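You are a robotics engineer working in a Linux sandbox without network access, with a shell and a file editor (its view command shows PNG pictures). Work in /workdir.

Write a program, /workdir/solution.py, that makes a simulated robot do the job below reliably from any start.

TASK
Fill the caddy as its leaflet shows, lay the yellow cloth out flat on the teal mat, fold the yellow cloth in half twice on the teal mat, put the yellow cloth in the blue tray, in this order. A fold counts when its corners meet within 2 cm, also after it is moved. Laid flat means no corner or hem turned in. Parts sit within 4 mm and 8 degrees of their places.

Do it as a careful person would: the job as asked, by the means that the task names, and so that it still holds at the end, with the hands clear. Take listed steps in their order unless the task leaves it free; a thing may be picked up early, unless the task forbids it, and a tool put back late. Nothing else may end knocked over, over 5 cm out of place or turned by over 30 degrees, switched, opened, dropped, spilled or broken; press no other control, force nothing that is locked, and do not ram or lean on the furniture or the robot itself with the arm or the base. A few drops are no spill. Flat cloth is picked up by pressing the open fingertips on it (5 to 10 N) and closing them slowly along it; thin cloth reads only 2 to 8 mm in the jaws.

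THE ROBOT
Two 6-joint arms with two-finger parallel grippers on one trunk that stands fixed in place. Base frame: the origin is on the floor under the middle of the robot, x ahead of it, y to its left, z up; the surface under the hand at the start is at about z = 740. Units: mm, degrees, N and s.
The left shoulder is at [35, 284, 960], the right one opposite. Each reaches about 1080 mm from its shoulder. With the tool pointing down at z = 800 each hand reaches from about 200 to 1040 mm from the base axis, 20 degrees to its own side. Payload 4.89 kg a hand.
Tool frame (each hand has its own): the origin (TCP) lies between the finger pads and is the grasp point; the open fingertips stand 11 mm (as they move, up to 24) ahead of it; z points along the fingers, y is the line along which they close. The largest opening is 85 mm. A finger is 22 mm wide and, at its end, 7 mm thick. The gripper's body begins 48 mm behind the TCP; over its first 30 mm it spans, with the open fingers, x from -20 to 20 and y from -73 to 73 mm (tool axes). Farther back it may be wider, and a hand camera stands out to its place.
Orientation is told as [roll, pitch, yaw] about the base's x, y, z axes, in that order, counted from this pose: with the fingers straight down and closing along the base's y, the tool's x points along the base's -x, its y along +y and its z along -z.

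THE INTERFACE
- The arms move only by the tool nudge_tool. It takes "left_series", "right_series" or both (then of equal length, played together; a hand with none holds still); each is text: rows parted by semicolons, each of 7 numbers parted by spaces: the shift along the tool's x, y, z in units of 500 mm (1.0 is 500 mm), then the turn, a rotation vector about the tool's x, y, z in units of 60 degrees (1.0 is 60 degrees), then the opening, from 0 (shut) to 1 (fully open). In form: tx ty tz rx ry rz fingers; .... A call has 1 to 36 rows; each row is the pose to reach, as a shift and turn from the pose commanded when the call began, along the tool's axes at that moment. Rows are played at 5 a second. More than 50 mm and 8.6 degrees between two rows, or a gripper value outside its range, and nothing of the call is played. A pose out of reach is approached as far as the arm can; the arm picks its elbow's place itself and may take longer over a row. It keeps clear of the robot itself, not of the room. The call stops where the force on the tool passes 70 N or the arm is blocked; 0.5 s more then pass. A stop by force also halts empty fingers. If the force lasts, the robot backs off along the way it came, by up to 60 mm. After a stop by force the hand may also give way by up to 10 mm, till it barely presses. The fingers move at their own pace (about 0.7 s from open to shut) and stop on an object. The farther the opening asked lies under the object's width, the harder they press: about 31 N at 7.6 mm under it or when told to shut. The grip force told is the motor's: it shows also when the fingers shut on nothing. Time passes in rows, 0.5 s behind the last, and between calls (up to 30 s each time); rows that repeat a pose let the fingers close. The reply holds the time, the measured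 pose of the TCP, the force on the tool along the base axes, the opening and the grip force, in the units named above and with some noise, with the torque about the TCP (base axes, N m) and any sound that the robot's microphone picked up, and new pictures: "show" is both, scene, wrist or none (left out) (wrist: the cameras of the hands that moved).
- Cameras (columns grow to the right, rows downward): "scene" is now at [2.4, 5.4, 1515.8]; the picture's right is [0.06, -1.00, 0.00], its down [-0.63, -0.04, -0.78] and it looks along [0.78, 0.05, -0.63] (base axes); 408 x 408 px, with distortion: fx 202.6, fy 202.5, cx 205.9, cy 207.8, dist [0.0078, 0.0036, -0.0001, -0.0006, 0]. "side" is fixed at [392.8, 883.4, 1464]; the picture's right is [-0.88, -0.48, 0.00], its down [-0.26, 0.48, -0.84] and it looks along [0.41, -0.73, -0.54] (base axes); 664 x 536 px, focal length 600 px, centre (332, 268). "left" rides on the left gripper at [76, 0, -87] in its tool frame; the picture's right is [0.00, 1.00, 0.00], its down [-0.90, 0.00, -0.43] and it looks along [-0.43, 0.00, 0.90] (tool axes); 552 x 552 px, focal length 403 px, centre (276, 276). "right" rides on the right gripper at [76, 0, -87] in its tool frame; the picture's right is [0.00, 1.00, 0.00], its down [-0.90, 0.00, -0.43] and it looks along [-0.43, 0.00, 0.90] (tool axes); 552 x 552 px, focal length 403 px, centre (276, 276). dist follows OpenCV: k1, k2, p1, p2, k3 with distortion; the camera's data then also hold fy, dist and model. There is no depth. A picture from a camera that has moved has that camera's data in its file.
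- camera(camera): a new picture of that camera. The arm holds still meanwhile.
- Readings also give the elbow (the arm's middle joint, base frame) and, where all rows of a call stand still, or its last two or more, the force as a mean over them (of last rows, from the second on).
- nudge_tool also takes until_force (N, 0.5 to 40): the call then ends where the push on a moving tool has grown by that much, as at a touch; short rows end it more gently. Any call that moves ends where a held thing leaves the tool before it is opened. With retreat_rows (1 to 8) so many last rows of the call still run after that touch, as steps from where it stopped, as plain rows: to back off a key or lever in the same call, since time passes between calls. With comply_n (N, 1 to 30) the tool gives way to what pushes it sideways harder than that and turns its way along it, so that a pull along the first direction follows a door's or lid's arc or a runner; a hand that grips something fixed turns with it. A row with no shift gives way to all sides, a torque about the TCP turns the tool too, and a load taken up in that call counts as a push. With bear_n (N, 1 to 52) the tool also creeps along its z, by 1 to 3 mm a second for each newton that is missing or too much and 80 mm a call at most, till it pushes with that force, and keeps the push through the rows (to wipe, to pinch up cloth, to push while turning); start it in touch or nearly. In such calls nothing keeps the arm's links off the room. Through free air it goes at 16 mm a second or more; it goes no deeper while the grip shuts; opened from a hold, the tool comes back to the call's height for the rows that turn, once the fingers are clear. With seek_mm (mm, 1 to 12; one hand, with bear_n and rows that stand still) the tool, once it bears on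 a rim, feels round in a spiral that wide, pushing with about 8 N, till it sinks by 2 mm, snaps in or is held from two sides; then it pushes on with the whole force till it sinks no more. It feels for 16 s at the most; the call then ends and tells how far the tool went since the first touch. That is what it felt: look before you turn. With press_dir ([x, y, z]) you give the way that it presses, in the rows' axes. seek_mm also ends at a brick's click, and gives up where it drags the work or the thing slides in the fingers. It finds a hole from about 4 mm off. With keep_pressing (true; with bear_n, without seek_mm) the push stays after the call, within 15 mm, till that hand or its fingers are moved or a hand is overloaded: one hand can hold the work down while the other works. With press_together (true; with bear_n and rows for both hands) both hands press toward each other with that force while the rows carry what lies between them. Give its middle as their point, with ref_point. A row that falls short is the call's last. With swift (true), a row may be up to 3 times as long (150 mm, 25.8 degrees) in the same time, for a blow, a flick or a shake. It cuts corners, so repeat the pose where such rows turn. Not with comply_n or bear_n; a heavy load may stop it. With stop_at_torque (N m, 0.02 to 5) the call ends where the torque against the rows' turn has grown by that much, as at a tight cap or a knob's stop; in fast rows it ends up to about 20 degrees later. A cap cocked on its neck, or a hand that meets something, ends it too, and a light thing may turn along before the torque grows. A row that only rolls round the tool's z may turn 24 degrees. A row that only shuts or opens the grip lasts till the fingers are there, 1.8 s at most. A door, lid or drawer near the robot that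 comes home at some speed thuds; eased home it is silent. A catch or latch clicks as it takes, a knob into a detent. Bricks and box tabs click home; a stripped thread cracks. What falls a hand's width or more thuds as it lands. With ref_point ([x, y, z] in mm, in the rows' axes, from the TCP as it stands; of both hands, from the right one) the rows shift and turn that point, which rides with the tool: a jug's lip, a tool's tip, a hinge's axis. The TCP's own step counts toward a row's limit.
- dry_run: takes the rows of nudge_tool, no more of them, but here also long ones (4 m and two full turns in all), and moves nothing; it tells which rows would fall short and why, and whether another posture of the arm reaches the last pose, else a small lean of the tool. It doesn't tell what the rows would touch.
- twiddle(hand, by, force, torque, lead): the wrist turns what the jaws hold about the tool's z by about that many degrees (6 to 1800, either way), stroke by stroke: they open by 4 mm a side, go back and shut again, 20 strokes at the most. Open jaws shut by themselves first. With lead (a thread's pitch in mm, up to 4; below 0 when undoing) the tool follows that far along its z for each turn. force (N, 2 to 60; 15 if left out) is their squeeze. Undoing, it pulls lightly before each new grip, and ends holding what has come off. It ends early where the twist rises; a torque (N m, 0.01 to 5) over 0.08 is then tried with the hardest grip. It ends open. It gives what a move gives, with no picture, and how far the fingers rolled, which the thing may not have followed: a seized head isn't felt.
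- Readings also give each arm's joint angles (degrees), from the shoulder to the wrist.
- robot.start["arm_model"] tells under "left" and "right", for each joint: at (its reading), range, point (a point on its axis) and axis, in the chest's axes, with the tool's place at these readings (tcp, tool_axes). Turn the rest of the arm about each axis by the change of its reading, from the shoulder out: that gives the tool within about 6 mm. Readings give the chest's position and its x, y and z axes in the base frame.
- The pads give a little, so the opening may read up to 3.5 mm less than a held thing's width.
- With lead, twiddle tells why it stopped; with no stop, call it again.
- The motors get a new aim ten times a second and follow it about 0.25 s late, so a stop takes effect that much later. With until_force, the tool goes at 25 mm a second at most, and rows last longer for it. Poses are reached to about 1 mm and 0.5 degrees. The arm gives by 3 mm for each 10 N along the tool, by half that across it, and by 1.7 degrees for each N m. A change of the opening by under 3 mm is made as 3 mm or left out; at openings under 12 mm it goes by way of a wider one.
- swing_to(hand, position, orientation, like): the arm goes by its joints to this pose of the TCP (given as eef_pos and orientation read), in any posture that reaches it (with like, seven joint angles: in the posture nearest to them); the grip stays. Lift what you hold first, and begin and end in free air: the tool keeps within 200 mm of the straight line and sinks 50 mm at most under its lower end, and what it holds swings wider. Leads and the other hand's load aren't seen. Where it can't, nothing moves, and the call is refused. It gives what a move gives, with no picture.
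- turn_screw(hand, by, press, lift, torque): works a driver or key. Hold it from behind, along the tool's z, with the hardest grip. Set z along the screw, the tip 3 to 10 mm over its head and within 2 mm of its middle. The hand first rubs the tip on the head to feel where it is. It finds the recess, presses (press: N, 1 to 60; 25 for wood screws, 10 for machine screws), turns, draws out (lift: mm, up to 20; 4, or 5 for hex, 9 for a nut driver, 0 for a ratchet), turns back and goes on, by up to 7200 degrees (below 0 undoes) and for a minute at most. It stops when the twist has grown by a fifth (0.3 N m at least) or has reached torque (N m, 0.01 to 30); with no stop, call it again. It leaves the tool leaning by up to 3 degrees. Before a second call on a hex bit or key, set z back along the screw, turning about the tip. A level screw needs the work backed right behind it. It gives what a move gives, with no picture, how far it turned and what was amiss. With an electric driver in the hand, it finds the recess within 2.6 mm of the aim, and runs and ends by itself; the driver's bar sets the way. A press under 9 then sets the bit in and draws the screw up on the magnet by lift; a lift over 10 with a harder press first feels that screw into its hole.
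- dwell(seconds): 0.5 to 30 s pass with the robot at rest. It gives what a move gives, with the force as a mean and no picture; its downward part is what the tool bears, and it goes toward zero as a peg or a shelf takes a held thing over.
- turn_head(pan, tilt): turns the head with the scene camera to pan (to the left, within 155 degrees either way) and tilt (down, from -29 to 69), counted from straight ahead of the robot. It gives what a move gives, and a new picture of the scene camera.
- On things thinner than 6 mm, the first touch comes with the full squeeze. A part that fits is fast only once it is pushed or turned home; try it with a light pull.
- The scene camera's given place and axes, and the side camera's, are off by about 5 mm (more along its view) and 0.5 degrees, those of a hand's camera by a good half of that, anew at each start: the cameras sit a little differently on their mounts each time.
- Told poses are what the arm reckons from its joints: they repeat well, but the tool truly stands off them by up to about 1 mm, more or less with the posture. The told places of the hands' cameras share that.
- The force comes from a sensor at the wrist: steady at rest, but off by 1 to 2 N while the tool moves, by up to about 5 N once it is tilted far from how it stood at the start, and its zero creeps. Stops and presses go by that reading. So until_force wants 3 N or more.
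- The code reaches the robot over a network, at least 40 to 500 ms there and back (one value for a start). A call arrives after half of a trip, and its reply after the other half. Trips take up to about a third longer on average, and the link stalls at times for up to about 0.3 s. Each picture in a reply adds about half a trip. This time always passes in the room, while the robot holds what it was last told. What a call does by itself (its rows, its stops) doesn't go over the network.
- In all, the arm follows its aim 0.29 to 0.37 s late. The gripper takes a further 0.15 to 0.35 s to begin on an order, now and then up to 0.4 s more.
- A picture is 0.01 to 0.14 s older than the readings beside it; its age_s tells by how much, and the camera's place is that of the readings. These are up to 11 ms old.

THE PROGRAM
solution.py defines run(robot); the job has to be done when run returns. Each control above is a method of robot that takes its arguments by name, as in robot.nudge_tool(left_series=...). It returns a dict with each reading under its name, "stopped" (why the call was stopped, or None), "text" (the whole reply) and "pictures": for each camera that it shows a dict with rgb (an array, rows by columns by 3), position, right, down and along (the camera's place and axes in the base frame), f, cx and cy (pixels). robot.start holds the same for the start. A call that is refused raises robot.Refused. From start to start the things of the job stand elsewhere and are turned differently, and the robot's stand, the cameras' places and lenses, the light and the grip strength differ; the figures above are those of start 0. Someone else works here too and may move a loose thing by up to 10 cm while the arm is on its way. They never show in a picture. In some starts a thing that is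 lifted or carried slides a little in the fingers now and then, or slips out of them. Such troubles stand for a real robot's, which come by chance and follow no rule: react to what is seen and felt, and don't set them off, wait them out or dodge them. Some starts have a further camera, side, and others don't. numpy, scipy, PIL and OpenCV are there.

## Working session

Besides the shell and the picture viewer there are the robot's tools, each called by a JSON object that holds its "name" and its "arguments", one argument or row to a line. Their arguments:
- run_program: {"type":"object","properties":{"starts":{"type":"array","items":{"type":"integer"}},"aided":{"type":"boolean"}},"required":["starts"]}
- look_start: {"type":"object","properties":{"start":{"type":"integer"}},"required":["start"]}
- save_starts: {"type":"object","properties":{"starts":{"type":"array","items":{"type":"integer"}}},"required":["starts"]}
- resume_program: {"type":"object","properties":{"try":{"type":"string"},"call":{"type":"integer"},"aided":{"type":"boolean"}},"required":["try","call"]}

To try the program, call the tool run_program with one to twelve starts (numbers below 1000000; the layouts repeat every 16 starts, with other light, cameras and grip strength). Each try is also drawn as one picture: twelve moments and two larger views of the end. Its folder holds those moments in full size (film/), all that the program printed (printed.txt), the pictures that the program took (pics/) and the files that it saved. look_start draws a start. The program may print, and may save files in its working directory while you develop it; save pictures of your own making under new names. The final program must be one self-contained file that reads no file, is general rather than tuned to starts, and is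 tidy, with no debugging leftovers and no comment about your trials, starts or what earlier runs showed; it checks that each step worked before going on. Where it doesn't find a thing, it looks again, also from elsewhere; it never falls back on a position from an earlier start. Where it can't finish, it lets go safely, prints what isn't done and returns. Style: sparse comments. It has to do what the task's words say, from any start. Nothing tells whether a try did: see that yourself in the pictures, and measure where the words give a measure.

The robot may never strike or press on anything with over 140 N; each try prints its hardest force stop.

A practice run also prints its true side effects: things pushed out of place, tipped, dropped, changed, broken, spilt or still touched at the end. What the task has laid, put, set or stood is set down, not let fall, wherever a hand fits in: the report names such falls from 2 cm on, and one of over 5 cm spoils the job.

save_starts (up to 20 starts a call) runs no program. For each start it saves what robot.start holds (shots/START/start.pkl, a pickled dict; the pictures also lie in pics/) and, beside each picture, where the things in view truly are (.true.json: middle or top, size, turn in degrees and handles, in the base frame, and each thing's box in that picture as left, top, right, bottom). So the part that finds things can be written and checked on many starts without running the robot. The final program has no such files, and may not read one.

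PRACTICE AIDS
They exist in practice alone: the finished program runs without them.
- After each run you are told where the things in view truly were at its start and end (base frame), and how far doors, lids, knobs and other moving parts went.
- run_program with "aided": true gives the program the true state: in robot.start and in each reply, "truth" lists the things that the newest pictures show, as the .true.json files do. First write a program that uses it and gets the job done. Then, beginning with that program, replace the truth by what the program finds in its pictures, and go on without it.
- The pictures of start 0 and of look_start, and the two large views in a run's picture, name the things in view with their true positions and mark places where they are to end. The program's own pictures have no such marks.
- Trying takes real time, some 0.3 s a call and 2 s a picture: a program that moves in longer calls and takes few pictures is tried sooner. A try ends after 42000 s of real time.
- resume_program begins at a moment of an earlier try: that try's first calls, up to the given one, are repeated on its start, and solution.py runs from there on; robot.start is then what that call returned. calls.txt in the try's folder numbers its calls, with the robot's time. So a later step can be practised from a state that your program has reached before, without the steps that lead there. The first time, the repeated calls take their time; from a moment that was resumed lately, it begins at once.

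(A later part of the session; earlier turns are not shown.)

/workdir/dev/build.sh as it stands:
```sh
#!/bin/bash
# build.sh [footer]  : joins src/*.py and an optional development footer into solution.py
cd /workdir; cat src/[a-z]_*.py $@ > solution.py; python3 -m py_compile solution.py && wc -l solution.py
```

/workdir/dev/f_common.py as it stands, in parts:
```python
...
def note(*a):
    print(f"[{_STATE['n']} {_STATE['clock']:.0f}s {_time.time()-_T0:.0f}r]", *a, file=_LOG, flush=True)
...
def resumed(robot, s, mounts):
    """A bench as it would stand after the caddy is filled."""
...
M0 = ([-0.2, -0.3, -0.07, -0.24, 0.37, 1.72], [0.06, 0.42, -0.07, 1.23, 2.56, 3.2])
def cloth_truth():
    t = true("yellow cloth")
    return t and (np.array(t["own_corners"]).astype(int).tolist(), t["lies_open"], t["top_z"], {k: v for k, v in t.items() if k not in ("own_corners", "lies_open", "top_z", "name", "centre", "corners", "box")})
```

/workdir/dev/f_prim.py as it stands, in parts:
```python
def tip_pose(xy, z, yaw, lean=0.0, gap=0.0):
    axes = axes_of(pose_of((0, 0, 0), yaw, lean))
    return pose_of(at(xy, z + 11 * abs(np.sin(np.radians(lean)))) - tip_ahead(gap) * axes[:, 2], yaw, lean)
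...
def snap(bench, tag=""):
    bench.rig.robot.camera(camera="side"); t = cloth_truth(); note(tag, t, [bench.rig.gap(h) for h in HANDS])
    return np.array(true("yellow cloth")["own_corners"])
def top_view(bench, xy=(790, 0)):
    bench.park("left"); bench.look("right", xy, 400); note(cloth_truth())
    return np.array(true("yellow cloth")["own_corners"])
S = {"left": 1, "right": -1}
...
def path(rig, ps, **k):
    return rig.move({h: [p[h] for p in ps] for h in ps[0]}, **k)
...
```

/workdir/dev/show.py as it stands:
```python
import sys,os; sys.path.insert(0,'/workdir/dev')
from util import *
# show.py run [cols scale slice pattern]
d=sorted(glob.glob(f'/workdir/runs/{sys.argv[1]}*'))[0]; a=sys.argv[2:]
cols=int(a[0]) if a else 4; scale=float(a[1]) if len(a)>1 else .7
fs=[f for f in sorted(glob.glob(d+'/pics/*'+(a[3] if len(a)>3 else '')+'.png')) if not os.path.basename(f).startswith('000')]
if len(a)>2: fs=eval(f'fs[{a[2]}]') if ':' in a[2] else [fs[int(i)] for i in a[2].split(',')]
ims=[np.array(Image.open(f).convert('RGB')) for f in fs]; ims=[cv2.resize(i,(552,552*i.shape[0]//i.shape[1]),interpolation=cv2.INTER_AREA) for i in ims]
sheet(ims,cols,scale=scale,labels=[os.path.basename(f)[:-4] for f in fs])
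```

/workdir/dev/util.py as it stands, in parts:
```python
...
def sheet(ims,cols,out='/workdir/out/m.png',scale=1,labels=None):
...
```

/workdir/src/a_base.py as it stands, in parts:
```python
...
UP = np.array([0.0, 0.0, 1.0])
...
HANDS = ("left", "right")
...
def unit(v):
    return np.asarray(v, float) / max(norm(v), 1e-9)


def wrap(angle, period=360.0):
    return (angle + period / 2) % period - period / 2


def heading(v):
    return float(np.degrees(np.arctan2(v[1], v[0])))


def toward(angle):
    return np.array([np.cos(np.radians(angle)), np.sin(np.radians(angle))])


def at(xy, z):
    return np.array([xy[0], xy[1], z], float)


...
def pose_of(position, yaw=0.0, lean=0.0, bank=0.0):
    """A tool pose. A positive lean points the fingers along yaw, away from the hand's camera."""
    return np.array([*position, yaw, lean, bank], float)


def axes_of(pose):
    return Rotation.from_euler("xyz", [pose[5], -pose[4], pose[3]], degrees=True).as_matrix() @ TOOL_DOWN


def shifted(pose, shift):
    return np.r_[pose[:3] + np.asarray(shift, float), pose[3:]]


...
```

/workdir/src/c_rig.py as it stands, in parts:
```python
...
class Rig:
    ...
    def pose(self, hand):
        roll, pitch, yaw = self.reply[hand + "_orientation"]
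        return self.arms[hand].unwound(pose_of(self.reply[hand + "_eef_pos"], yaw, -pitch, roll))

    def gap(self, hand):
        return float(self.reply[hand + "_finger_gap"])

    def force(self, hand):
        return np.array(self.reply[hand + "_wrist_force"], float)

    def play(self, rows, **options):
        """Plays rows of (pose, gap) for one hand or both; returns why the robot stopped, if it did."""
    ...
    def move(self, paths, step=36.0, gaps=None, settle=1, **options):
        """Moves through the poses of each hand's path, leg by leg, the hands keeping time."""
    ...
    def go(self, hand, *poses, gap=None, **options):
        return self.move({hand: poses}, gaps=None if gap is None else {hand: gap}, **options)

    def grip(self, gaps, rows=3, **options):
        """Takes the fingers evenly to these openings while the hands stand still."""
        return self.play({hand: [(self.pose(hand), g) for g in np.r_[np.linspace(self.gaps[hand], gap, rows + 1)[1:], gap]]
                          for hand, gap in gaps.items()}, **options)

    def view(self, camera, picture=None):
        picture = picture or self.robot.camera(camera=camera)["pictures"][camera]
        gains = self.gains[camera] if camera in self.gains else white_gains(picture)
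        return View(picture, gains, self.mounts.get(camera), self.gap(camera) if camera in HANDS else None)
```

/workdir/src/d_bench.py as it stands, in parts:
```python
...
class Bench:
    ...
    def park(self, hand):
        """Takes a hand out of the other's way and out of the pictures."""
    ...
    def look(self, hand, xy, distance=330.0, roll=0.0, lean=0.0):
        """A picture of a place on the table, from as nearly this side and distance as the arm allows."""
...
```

View /workdir/out/m.png

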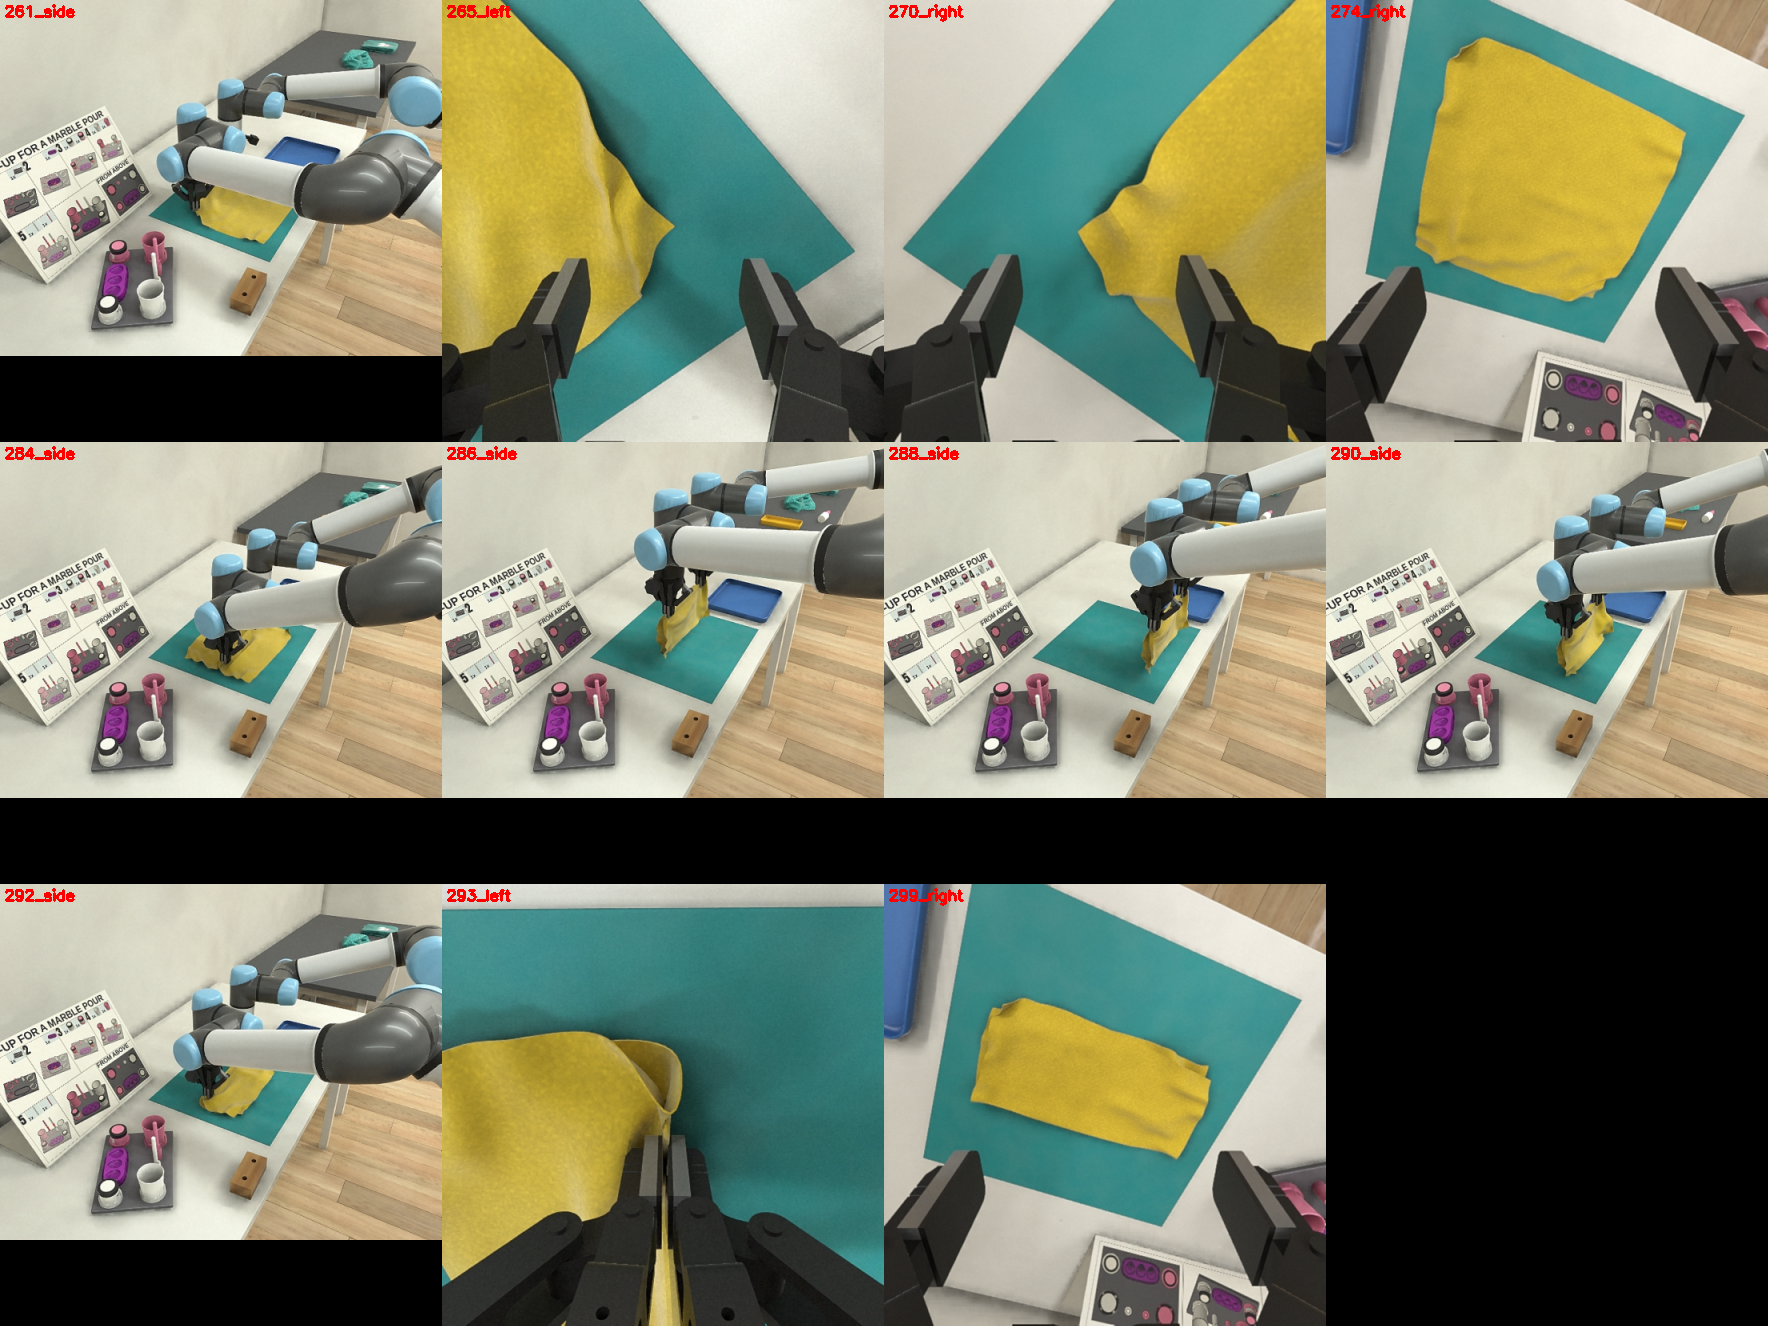

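```bash
cd /workdir && cat >> dev/f_prim.py <<'E'
def pinch2(bench, hand, xy, yaw, lean=0.0, gap=44, force=7, top=745, rows=6, shut=0):
    rig = bench.rig
    down = tip_pose(xy, 742, yaw, lean, gap)
    rig.go(hand, shifted(down, 70 * UP), shifted(down, (top - 742 + 8) * UP), gap=gap, settle=2)
    rig.go(hand, shifted(down, -3 * UP), step=4, until_force=3)
    z = rig.pose(hand)[2] - down[2]
    rig.grip({hand: shut}, rows=rows, bear_n=force, press_dir=list(-UP @ axes_of(down)))
    note("pinch", hand, round(z, 1), "gap", rig.gap(hand), rig.reply[hand + "_gripper_force"], rig.force(hand), rig.pose(hand) - down)
E
cat > dev/f_x.py <<'E'
def run(robot):
  try:
    bench = resumed(robot, 0, M0); rig = bench.rig; rig.gaps = {"left": 0, "right": 0}
    rig.move({h: [shifted(rig.pose(h), (0, -7*S[h], -2))] for h in HANDS}, step=4, settle=2)
    rig.grip({"left": 56, "right": 56}, rows=1)
    rig.move({h: [shifted(rig.pose(h), 120*UP)] for h in HANDS}, step=20)
    bench.park("right"); h = "left"
    for k in range(5):
        c = snap(bench)[:, :2]
        side, far = unit(c[0] - c[1]), unit(c[2] - c[1])
        xy, d, kw = [(c[1] + 36 * unit(side + far), side + far, dict(gap=56, rows=10)),
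                     (c[1] + 190 * far + 30 * side, side, dict(gap=44)),
                     (c[1] + 130 * side + 14 * far, far, dict(gap=40)),
                     (c[0] - 65 * side + 18 * far, side, dict(gap=44)),
                     (c[1] + 110 * far + 30 * side, side, dict(gap=44, rows=2, shut=1.0))][k]
        pinch2(bench, h, xy, wrap(heading(d) + 90 + 30, 180) - 30, **kw)
        p = rig.pose(h)
        s = rig.go(h, shifted(p, 45 * UP), step=12); note(s, rig.gap(h)); rig.view(h)
        rig.go(h, shifted(p, 3 * UP), step=12)
        rig.grip({h: 60}, rows=1); rig.go(h, shifted(p, 70 * UP)); rig.view(h)
    bench.look(h, (790, 0), 380); note(cloth_truth())
  except Exception:
        note(_tb.format_exc()); print(_tb.format_exc()[-600:])
E
dev/build.sh dev/f_common.py dev/f_prim.py dev/f_x.py
```

```text
1050 solution.py
```

{"name": "resume_program", "arguments": {
  "try": "runs/010_start0",
  "call": 187,
  "aided": true
}}

```text
start 0: the program ran to its end; ended at 590 s after 56 calls; force stops 0; side effects: none; picture: runs/014_start0/film.png
truly, at the start (base frame, mm): pouring caddy middle [871.0, 415.0, 762.0], turned 125.0 degrees; three-well mould middle [823.0, -18.0, 750.0], turned 68.0 degrees; pink silicone cup middle [654.0, -118.0, 773.0], turned -98.0 degrees; pink mica pot middle [838.0, 134.0, 762.0], turned 105.0 degrees; pink stirring rod middle [633.0, 283.0, 800.0], turned 4.0 degrees; white silicone cup middle [962.0, 85.0, 773.0], turned 92.0 degrees; white mica pot middle [765.0, 91.0, 762.0], turned -23.0 degrees; white stirring rod middle [629.0, 339.0, 800.0], turned 4.0 degrees; yellow cloth middle [979.0, -329.0, 760.0], its own corners [[910.0, -360.0, 743.0], [994.0, -433.0, 750.0], [1000.0, -312.0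, 784.0], [946.0, -191.0, 741.0]], 27% lying open; teal mat top [820.0, 0.0, 742.0], turned -90.0 degrees; pour tray top [730.0, -335.0, 744.0], turned -90.0 degrees; rod block middle [631.0, 311.0, 757.0], turned -86.0 degrees; blue tray middle [730.0, -335.0, 751.0], turned -90.0 degrees
truly, at the end (base frame, mm): pouring caddy middle [872.0, 413.0, 762.0], turned 125.0 degrees; three-well mould middle [909.0, 440.0, 760.0], turned 125.0 degrees; pink silicone cup middle [882.0, 325.0, 783.0], turned -74.0 degrees; pink mica pot middle [959.0, 369.0, 772.0], turned 103.0 degrees; pink stirring rod middle [844.0, 365.0, 807.0], turned 56.0 degrees; white silicone cup middle [792.0, 454.0, 783.0], turned 78.0 degrees; white mica pot middle [862.0, 511.0, 772.0], turned -18.0 degrees; white stirring rod middle [818.0, 404.0, 807.0], turned 18.0 degrees; yellow cloth middle [807.0, 27.0, 747.0], its own corners [[683.0, 151.0, 743.0], [931.0, 121.0, 743.0], [940.0, -97.0, 743.0], [690.0, -39.0, 743.0]], 66% lying open; teal mat top [820.0, 0.0, 742.0], turned -90.0 degrees; pour tray top [730.0, -335.0, 744.0], turned -90.0 degrees; blue tray middle [730.0, -335.0, 751.0], turned -90.0 degrees; rod block middle [631.0, 311.0, 757.0], turned -86.0 degrees
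```

```bash
cd /workdir; cut -c1-200 runs/014_start0/log.txt; python3 dev/show.py 014 4 .8 0:20 left
```

```text
[5 499s 35r]  ([[628, 82, 743], [904, 129, 743], [905, -158, 743], [660, -106, 743]], 0.8, 770.0, {}) [56.4, 85.3]
[8 510s 65r] pinch left 0.5 gap 2.4 31.0 [0.6 0.1 6.3] [ 0.47 -0.25  4.89 -0.03  0.3   0.  ]
[9 512s 75r] None 2.4
[15 518s 100r]  ([[648, 103, 743], [907, 136, 743], [925, -139, 743], [679, -82, 743]], 0.78, 770.0, {}) [59.5, 85.3]
[18 525s 106r] pinch left 58.7 gap 0.0 24.2 [ 0.2 -0.2 -0.3] [-6.45 61.19 40.76 16.14  0.3   0.3 ]
[19 527s 108r] None 0.0
[25 532s 115r]  ([[648, 103, 743], [907, 136, 743], [925, -139, 743], [679, -82, 743]], 0.78, 770.0, {}) [60.9, 85.3]
[28 542s 142r] pinch left 1.0 gap 2.0 31.4 [-1.7  0.2  7.7] [1.64 0.   2.31 0.36 0.4  0.2 ]
[29 544s 154r] None 2.0
[35 550s 194r]  ([[669, 131, 743], [904, 145, 743], [920, -129, 743], [675, -57, 743]], 0.73, 770.0, {}) [60.5, 85.3]
[38 560s 221r] pinch left 0.9 gap 2.7 26.0 [0.1 0.7 5.6] [ 1.77 -0.3   3.06  0.09 -0.    0.2 ]
[39 562s 236r] None 2.4
[45 568s 266r]  ([[680, 145, 743], [888, 147, 743], [919, -125, 743], [673, -45, 743]], 0.7, 771.0, {}) [59.8, 85.3]
[48 579s 318r] pinch left 0.8 gap 2.0 6.5 [-1.2 -0.1  7. ] [ 0.74 -0.32  2.96  0.15  0.2   0.3 ]
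[49 581s 329r] None 2.0
[56 590s 363r] ([[683, 151, 743], [931, 121, 743], [940, -97, 743], [690, -39, 743]], 0.66, 770.0, {})
```

View /workdir/out/m.png

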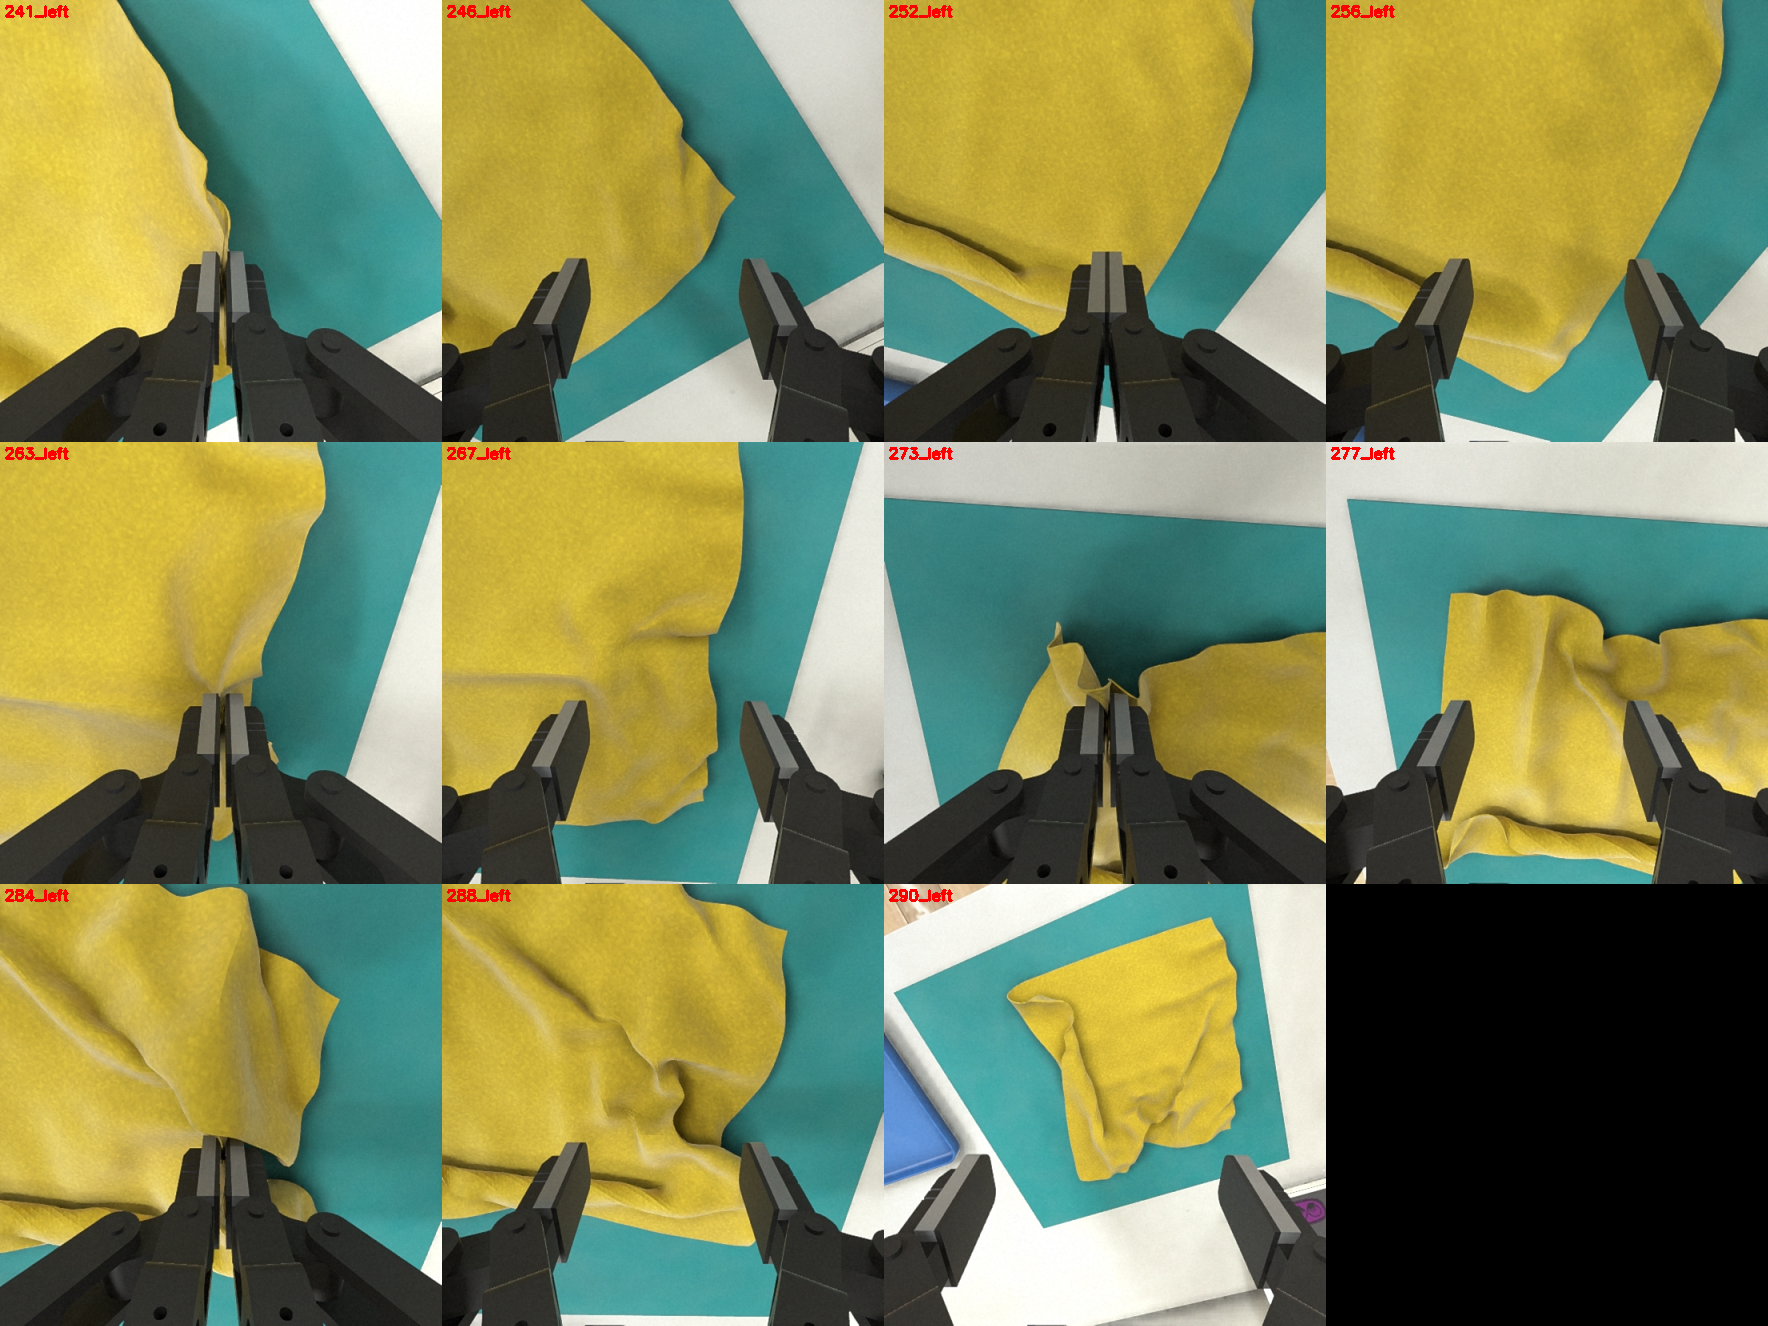

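```bash
cd /workdir && cat >> dev/f_prim.py <<'E'
def spread(bench, hand, xy, yaw, lean=0.0, gap=30, wide=75, force=7, shift=(0, 0), rows=6):
    rig = bench.rig
    down = tip_pose(xy, 742, yaw, lean, gap)
    rig.go(hand, shifted(down, 50 * UP), shifted(down, 12 * UP), gap=gap, settle=2)
    rig.go(hand, shifted(down, -3 * UP), step=4, until_force=3)
    here = rig.pose(hand)
    r = [(shifted(here, at(np.array(shift) * k, 0)), gap + (wide - gap) * k) for k in np.linspace(0, 1, rows + 1)]
    rig.play({hand: r[:1] * 2 + r + r[-1:]}, bear_n=force, press_dir=list(-UP @ axes_of(down)))
    note("spread", hand, rig.pose(hand) - down, rig.force(hand), rig.gap(hand)); rig.view(hand)
    rig.go(hand, shifted(rig.pose(hand), 70 * UP)); rig.view(hand); note(cloth_truth())
E
cat > dev/f_x.py <<'E'
def run(robot):
  try:
    bench = resumed(robot, 0, M0); rig = bench.rig; rig.gaps = {"left": 0, "right": 0}
    rig.grip({"left": 56, "right": 56}, rows=1)
    rig.move({h: [shifted(rig.pose(h), (-20, 0, 100))] for h in HANDS}, step=20)
    c = snap(bench)[:, :2]
    u = toward(45); spread(bench, "left", c[1] - u * (10 + 15), -45, shift=u * 22)
    u = toward(-45); spread(bench, "right", c[2] - u * (10 + 15), 45, force=14, shift=u * 22)
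    bench.park("left")
    u = toward(-135); spread(bench, "right", c[3] - u * (25), 135, gap=14, wide=60, force=7, shift=u * 22)
    top_view(bench)
  except Exception:
        note(_tb.format_exc()); print(_tb.format_exc()[-600:])
E
dev/build.sh dev/f_common.py dev/f_prim.py dev/f_x.py
```

```text
1050 solution.py
```

{"name": "resume_program", "arguments": {
  "try": "runs/012_start0",
  "call": 213,
  "aided": true
}}

```text
start 0: the program ran to its end; ended at 583 s after 24 calls; force stops 0; side effects: none; picture: runs/015_start0/film.png
truly, at the start (base frame, mm): pouring caddy middle [871.0, 415.0, 762.0], turned 125.0 degrees; three-well mould middle [823.0, -18.0, 750.0], turned 68.0 degrees; pink silicone cup middle [654.0, -118.0, 773.0], turned -98.0 degrees; pink mica pot middle [838.0, 134.0, 762.0], turned 105.0 degrees; pink stirring rod middle [633.0, 283.0, 800.0], turned 4.0 degrees; white silicone cup middle [962.0, 85.0, 773.0], turned 92.0 degrees; white mica pot middle [765.0, 91.0, 762.0], turned -23.0 degrees; white stirring rod middle [629.0, 339.0, 800.0], turned 4.0 degrees; yellow cloth middle [979.0, -329.0, 760.0], its own corners [[910.0, -360.0, 743.0], [994.0, -433.0, 750.0], [1000.0, -312.0, 784.0], [946.0, -191.0, 741.0]], 27% lying open; teal mat top [820.0, 0.0, 742.0], turned -90.0 degrees; pour tray top [730.0, -335.0, 744.0], turned -90.0 degrees; rod block middle [631.0, 311.0, 757.0], turned -86.0 degrees; blue tray middle [730.0, -335.0, 751.0], turned -90.0 degrees
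truly, at the end (base frame, mm): pouring caddy middle [872.0, 413.0, 762.0], turned 125.0 degrees; three-well mould middle [909.0, 440.0, 760.0], turned 125.0 degrees; pink silicone cup middle [882.0, 325.0, 783.0], turned -74.0 degrees; pink mica pot middle [959.0, 369.0, 772.0], turned 103.0 degrees; pink stirring rod middle [844.0, 365.0, 807.0], turned 56.0 degrees; white silicone cup middle [792.0, 454.0, 783.0], turned 78.0 degrees; white mica pot middle [862.0, 511.0, 772.0], turned -18.0 degrees; white stirring rod middle [818.0, 404.0, 807.0], turned 18.0 degrees; yellow cloth middle [784.0, -17.0, 743.0], its own corners [[650.0, 117.0, 743.0], [922.0, 127.0, 744.0], [927.0, -161.0, 743.0], [651.0, -155.0, 762.0]], 97% lying open; teal mat top [820.0, 0.0, 742.0], turned -90.0 degrees; rod block middle [631.0, 311.0, 757.0], turned -86.0 degrees; blue tray middle [730.0, -335.0, 751.0], turned -90.0 degrees
```

```bash
cd /workdir; cut -c1-200 runs/015_start0/log.txt; python3 dev/show.py 015 4 .8 1:20
```

```text
[3 546s 18r]  ([[670, 137, 743], [929, 132, 743], [929, -128, 743], [678, -128, 762]], 0.92, 762.0, {}) [56.1, 56.1]
[6 553s 32r] spread left [15.68 15.58 -8.96 -0.    0.2  -0.5 ] [-1.  -0.8  7.6] 76.5
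[9 555s 37r] ([[670, 137, 743], [944, 148, 743], [930, -129, 743], [678, -128, 762]], 0.94, 762.0, {})
[12 562s 55r] spread right [ 15.28 -15.48  -8.56  -0.3    0.2    0.6 ] [-2.7  1.2 10. ] 77.2
[15 563s 60r] ([[670, 137, 743], [944, 148, 743], [944, -140, 743], [678, -128, 762]], 0.94, 762.0, {})
[19 576s 85r] spread right [-14.68 -15.48  -3.97   0.    -0.3    0.  ] [0.1 1.1 3.3] 60.9
[22 578s 90r] ([[650, 117, 743], [922, 127, 744], [927, -161, 743], [651, -155, 762]], 0.97, 762.0, {})
[24 583s 95r] ([[650, 117, 743], [922, 127, 744], [927, -161, 743], [651, -155, 762]], 0.97, 762.0, {})
```

View /workdir/out/m.png

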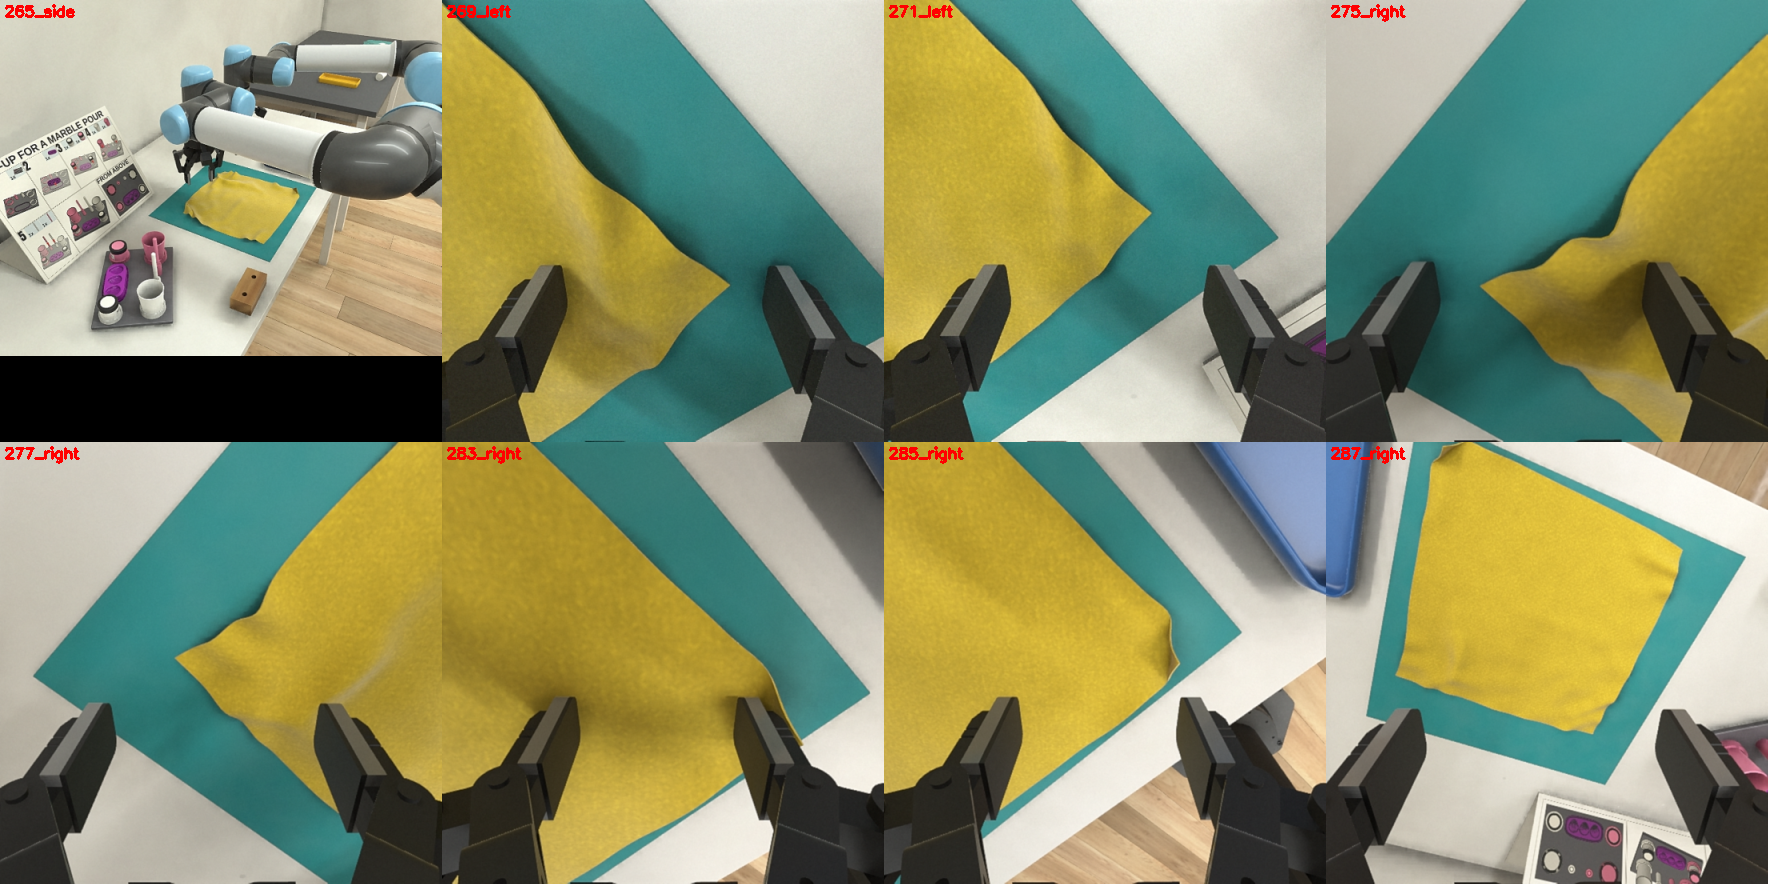

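```bash
cd /workdir && cat > dev/f_x.py <<'E'
def run(robot):
  try:
    bench = resumed(robot, 0, M0); rig = bench.rig
    c = snap(bench)[:, :2]
    u = toward(-135); h = "right"
    rig.go(h, tip_pose(c[3] - 25*u, 800, 135), tip_pose(c[3] - 25*u, 750, 135), gap=0, settle=2)
    rig.go(h, tip_pose(c[3] + 5*u, 748, 135), step=6)
    rig.go(h, tip_pose(c[3] + 5*u, 739, 135), step=3, until_force=3)
    rig.grip({h: 0}, rows=6, bear_n=10); note(rig.force(h)); snap(bench, "pressed")
    rig.go(h, shifted(rig.pose(h), 70*UP), gap=56); rig.view(h)
    c = snap(bench)[:, :2]
    a, b = (c[0] + c[1]) / 2, c[2] + (c[0] - c[1]) / 2; e = unit(a - b); m = (a + b) / 2; w = heading(e) - 90
    rig.go("right", pose_of((800, -100, 900), 90)); rig.go("left", pose_of((800, 200, 900), -90))
    for h in HANDS: pinch2(bench, h, m + 98 * S[h] * e, w - 90 * S[h], gap=54)
    snap(bench, "pinched")
    def both(x, z): return {h: pose_of((x, 98 * S[h], z), -90 * S[h]) for h in HANDS}
    path(rig, [both(790, 860), both(780, 920), both(680, 915)], step=20, settle=2); snap(bench, "back")
    path(rig, [both(770, 865), both(830, 800), both(860, 775)], step=18, settle=2); snap(bench, "down")
    rig.grip({"left": 30, "right": 30}, rows=1)
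    rig.move({h: [shifted(rig.pose(h), (10, 0, 120))] for h in HANDS}, step=20)
    c = top_view(bench)[:, :2]
    h = "right"; m = c.mean(0) + (70, 0)
    pinch2(bench, h, m, 0, gap=54, top=752); snap(bench, "pinched"); rig.view(h)
    rig.go(h, pose_of((*m, 860)), pose_of((*m, 920)), pose_of((m[0], 120, 915)), step=20, settle=2); snap(bench, "up"); rig.view(h)
    rig.go(h, pose_of((m[0], 30, 865)), pose_of((m[0], -30, 800)), pose_of((m[0], -60, 778)), step=18, settle=2); snap(bench, "down")
    rig.grip({h: 30}, rows=1); rig.go(h, shifted(rig.pose(h), (0, -10, 120)))
    top_view(bench)
  except Exception:
        note(_tb.format_exc()); print(_tb.format_exc()[-600:])
E
dev/build.sh dev/f_common.py dev/f_prim.py dev/f_x.py
```

```text
1066 solution.py
```

{"name": "resume_program", "arguments": {
  "try": "runs/015_start0",
  "call": 237,
  "aided": true
}}

```text
start 0: the program ran to its end; ended at 668 s after 41 calls; force stops 0; side effects: none; picture: runs/016_start0/film.png
truly, at the start (base frame, mm): pouring caddy middle [871.0, 415.0, 762.0], turned 125.0 degrees; three-well mould middle [823.0, -18.0, 750.0], turned 68.0 degrees; pink silicone cup middle [654.0, -118.0, 773.0], turned -98.0 degrees; pink mica pot middle [838.0, 134.0, 762.0], turned 105.0 degrees; pink stirring rod middle [633.0, 283.0, 800.0], turned 4.0 degrees; white silicone cup middle [962.0, 85.0, 773.0], turned 92.0 degrees; white mica pot middle [765.0, 91.0, 762.0], turned -23.0 degrees; white stirring rod middle [629.0, 339.0, 800.0], turned 4.0 degrees; yellow cloth middle [979.0, -329.0, 760.0], its own corners [[910.0, -360.0, 743.0], [994.0, -433.0, 750.0], [1000.0, -312.0, 784.0], [946.0, -191.0, 741.0]], 27% lying open; teal mat top [820.0, 0.0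, 742.0], turned -90.0 degrees; pour tray top [730.0, -335.0, 744.0], turned -90.0 degrees; rod block middle [631.0, 311.0, 757.0], turned -86.0 degrees; blue tray middle [730.0, -335.0, 751.0], turned -90.0 degrees
truly, at the end (base frame, mm): pouring caddy middle [872.0, 413.0, 762.0], turned 125.0 degrees; three-well mould middle [909.0, 440.0, 760.0], turned 125.0 degrees; pink silicone cup middle [882.0, 325.0, 783.0], turned -74.0 degrees; pink mica pot middle [959.0, 369.0, 772.0], turned 103.0 degrees; pink stirring rod middle [844.0, 365.0, 807.0], turned 56.0 degrees; white silicone cup middle [792.0, 454.0, 783.0], turned 78.0 degrees; white mica pot middle [862.0, 511.0, 772.0], turned -18.0 degrees; white stirring rod middle [818.0, 404.0, 807.0], turned 18.0 degrees; yellow cloth middle [816.0, -36.0, 754.0], its own corners [[742.0, 30.0, 743.0], [756.0, 44.0, 743.0], [772.0, -16.0, 744.0], [782.0, -54.0, 743.0]], 26% lying open; teal mat top [820.0, 0.0, 742.0], turned -90.0 degrees; pour tray top [730.0, -335.0, 744.0], turned -90.0 degrees; rod block middle [631.0, 311.0, 757.0], turned -86.0 degrees; blue tray middle [730.0, -335.0, 751.0], turned -90.0 degrees
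```

```bash
cd /workdir; cut -c1-200 runs/016_start0/log.txt; python3 dev/show.py 016 5 .7 2:20
```

```text
[1 0s 96r]  ([[650, 117, 743], [922, 127, 744], [927, -161, 743], [651, -155, 762]], 0.97, 762.0, {}) [85.3, 85.3]
[5 594s 124r] [-0.7 -0.1 10.6]
[6 594s 126r] pressed ([[650, 117, 743], [922, 127, 744], [927, -161, 743], [640, -167, 742]], 0.97, 754.0, {}) [85.3, 0.0]
[9 596s 131r]  ([[650, 117, 743], [922, 127, 744], [927, -161, 743], [643, -163, 756]], 0.97, 756.0, {}) [85.3, 56.4]
[14 611s 161r] pinch left 0.9 gap 2.7 20.1 [-1.2 -0.9  6.4] [ 1.4  -0.49  4.38  0.21  0.1   0.3 ]
[17 619s 206r] pinch right 1.8 gap 9.9 29.9 [0.3 0.1 6.8] [ 0.5   0.69  5.78 -0.09 -0.   -0.1 ]
[18 619s 207r] pinched ([[684, 132, 743], [909, 127, 744], [904, -165, 743], [664, -147, 756]], 0.81, 769.0, {}) [2.0, 9.9]
[20 624s 236r] back ([[676, 155, 793], [673, 139, 764], [707, -146, 779], [658, -110, 755]], 0.12, 905.0, {}) [2.0, 9.9]
[22 628s 265r] down ([[758, 155, 743], [738, 140, 743], [757, -149, 744], [727, -123, 754]], 0.47, 771.0, {}) [2.0, 9.9]
[27 640s 291r] ([[758, 155, 743], [738, 140, 743], [757, -149, 744], [726, -123, 754]], 0.5, 768.0, {})
[30 653s 364r] pinch right 2.1 gap 2.7 7.6 [ 0.3 -0.3  7.3] [0.85 1.05 6.08 0.1  0.2  0.1 ]
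[31 653s 366r] pinched ([[757, 131, 743], [740, 126, 743], [764, -132, 744], [732, -105, 755]], 0.43, 779.0, {}) [85.3, 2.7]
[34 657s 401r] up ([[747, 84, 770], [753, 91, 755], [773, 49, 750], [754, 34, 775]], 0.1, 909.0, {}) [85.3, 2.7]
[37 662s 435r] down ([[747, 63, 743], [762, 73, 743], [767, 13, 746], [779, -13, 743]], 0.22, 782.0, {}) [85.3, 2.7]
[41 668s 462r] ([[742, 30, 743], [756, 44, 743], [772, -16, 744], [782, -54, 743]], 0.26, 778.0, {})
```

View /workdir/out/m.png

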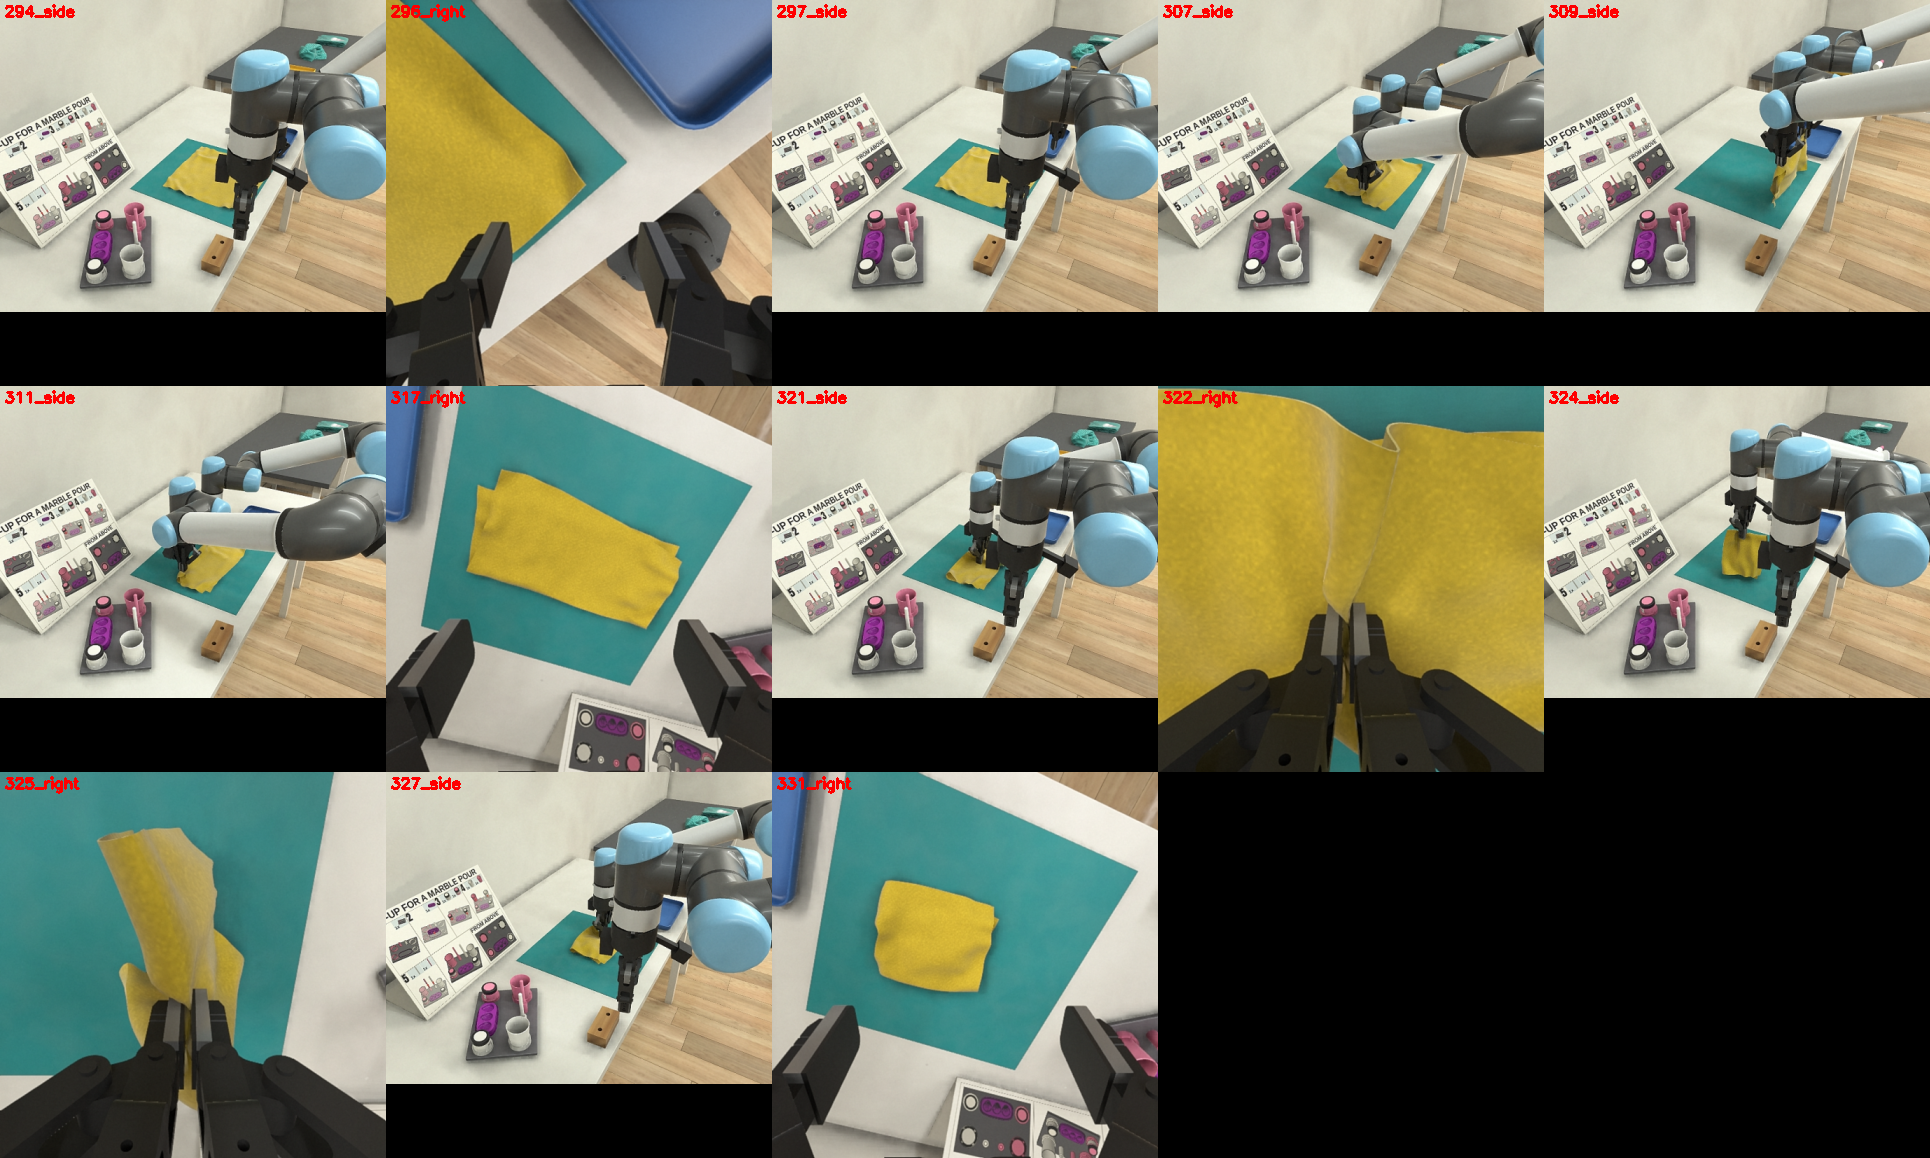

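```bash
cd /workdir && python3 - <<'E'
import sys; sys.path.insert(0,'dev')
from util import *
def crop(f,b,k):
    c=np.array(Image.open(f).convert('RGB'))[b[1]:b[3],b[0]:b[2]].astype(float)
    g=c[...,:2].mean(2); c=np.clip((c-60)*1.5,0,255)
    return cv2.resize(c.astype(np.uint8),None,fx=k,fy=k,interpolation=cv2.INTER_CUBIC)
sheet([crop('runs/014_start0/pics/277_left.png',(130,160,500,400),2.3),crop('runs/013_start0/pics/293_left.png',(120,160,400,340),3),crop('runs/016_start0/pics/322_right.png',(100,0,470,240),2.3),crop('runs/011_start0/pics/251_left.png',(80,120,400,360),2.3)],2)
E
```

```text
(no output)
```

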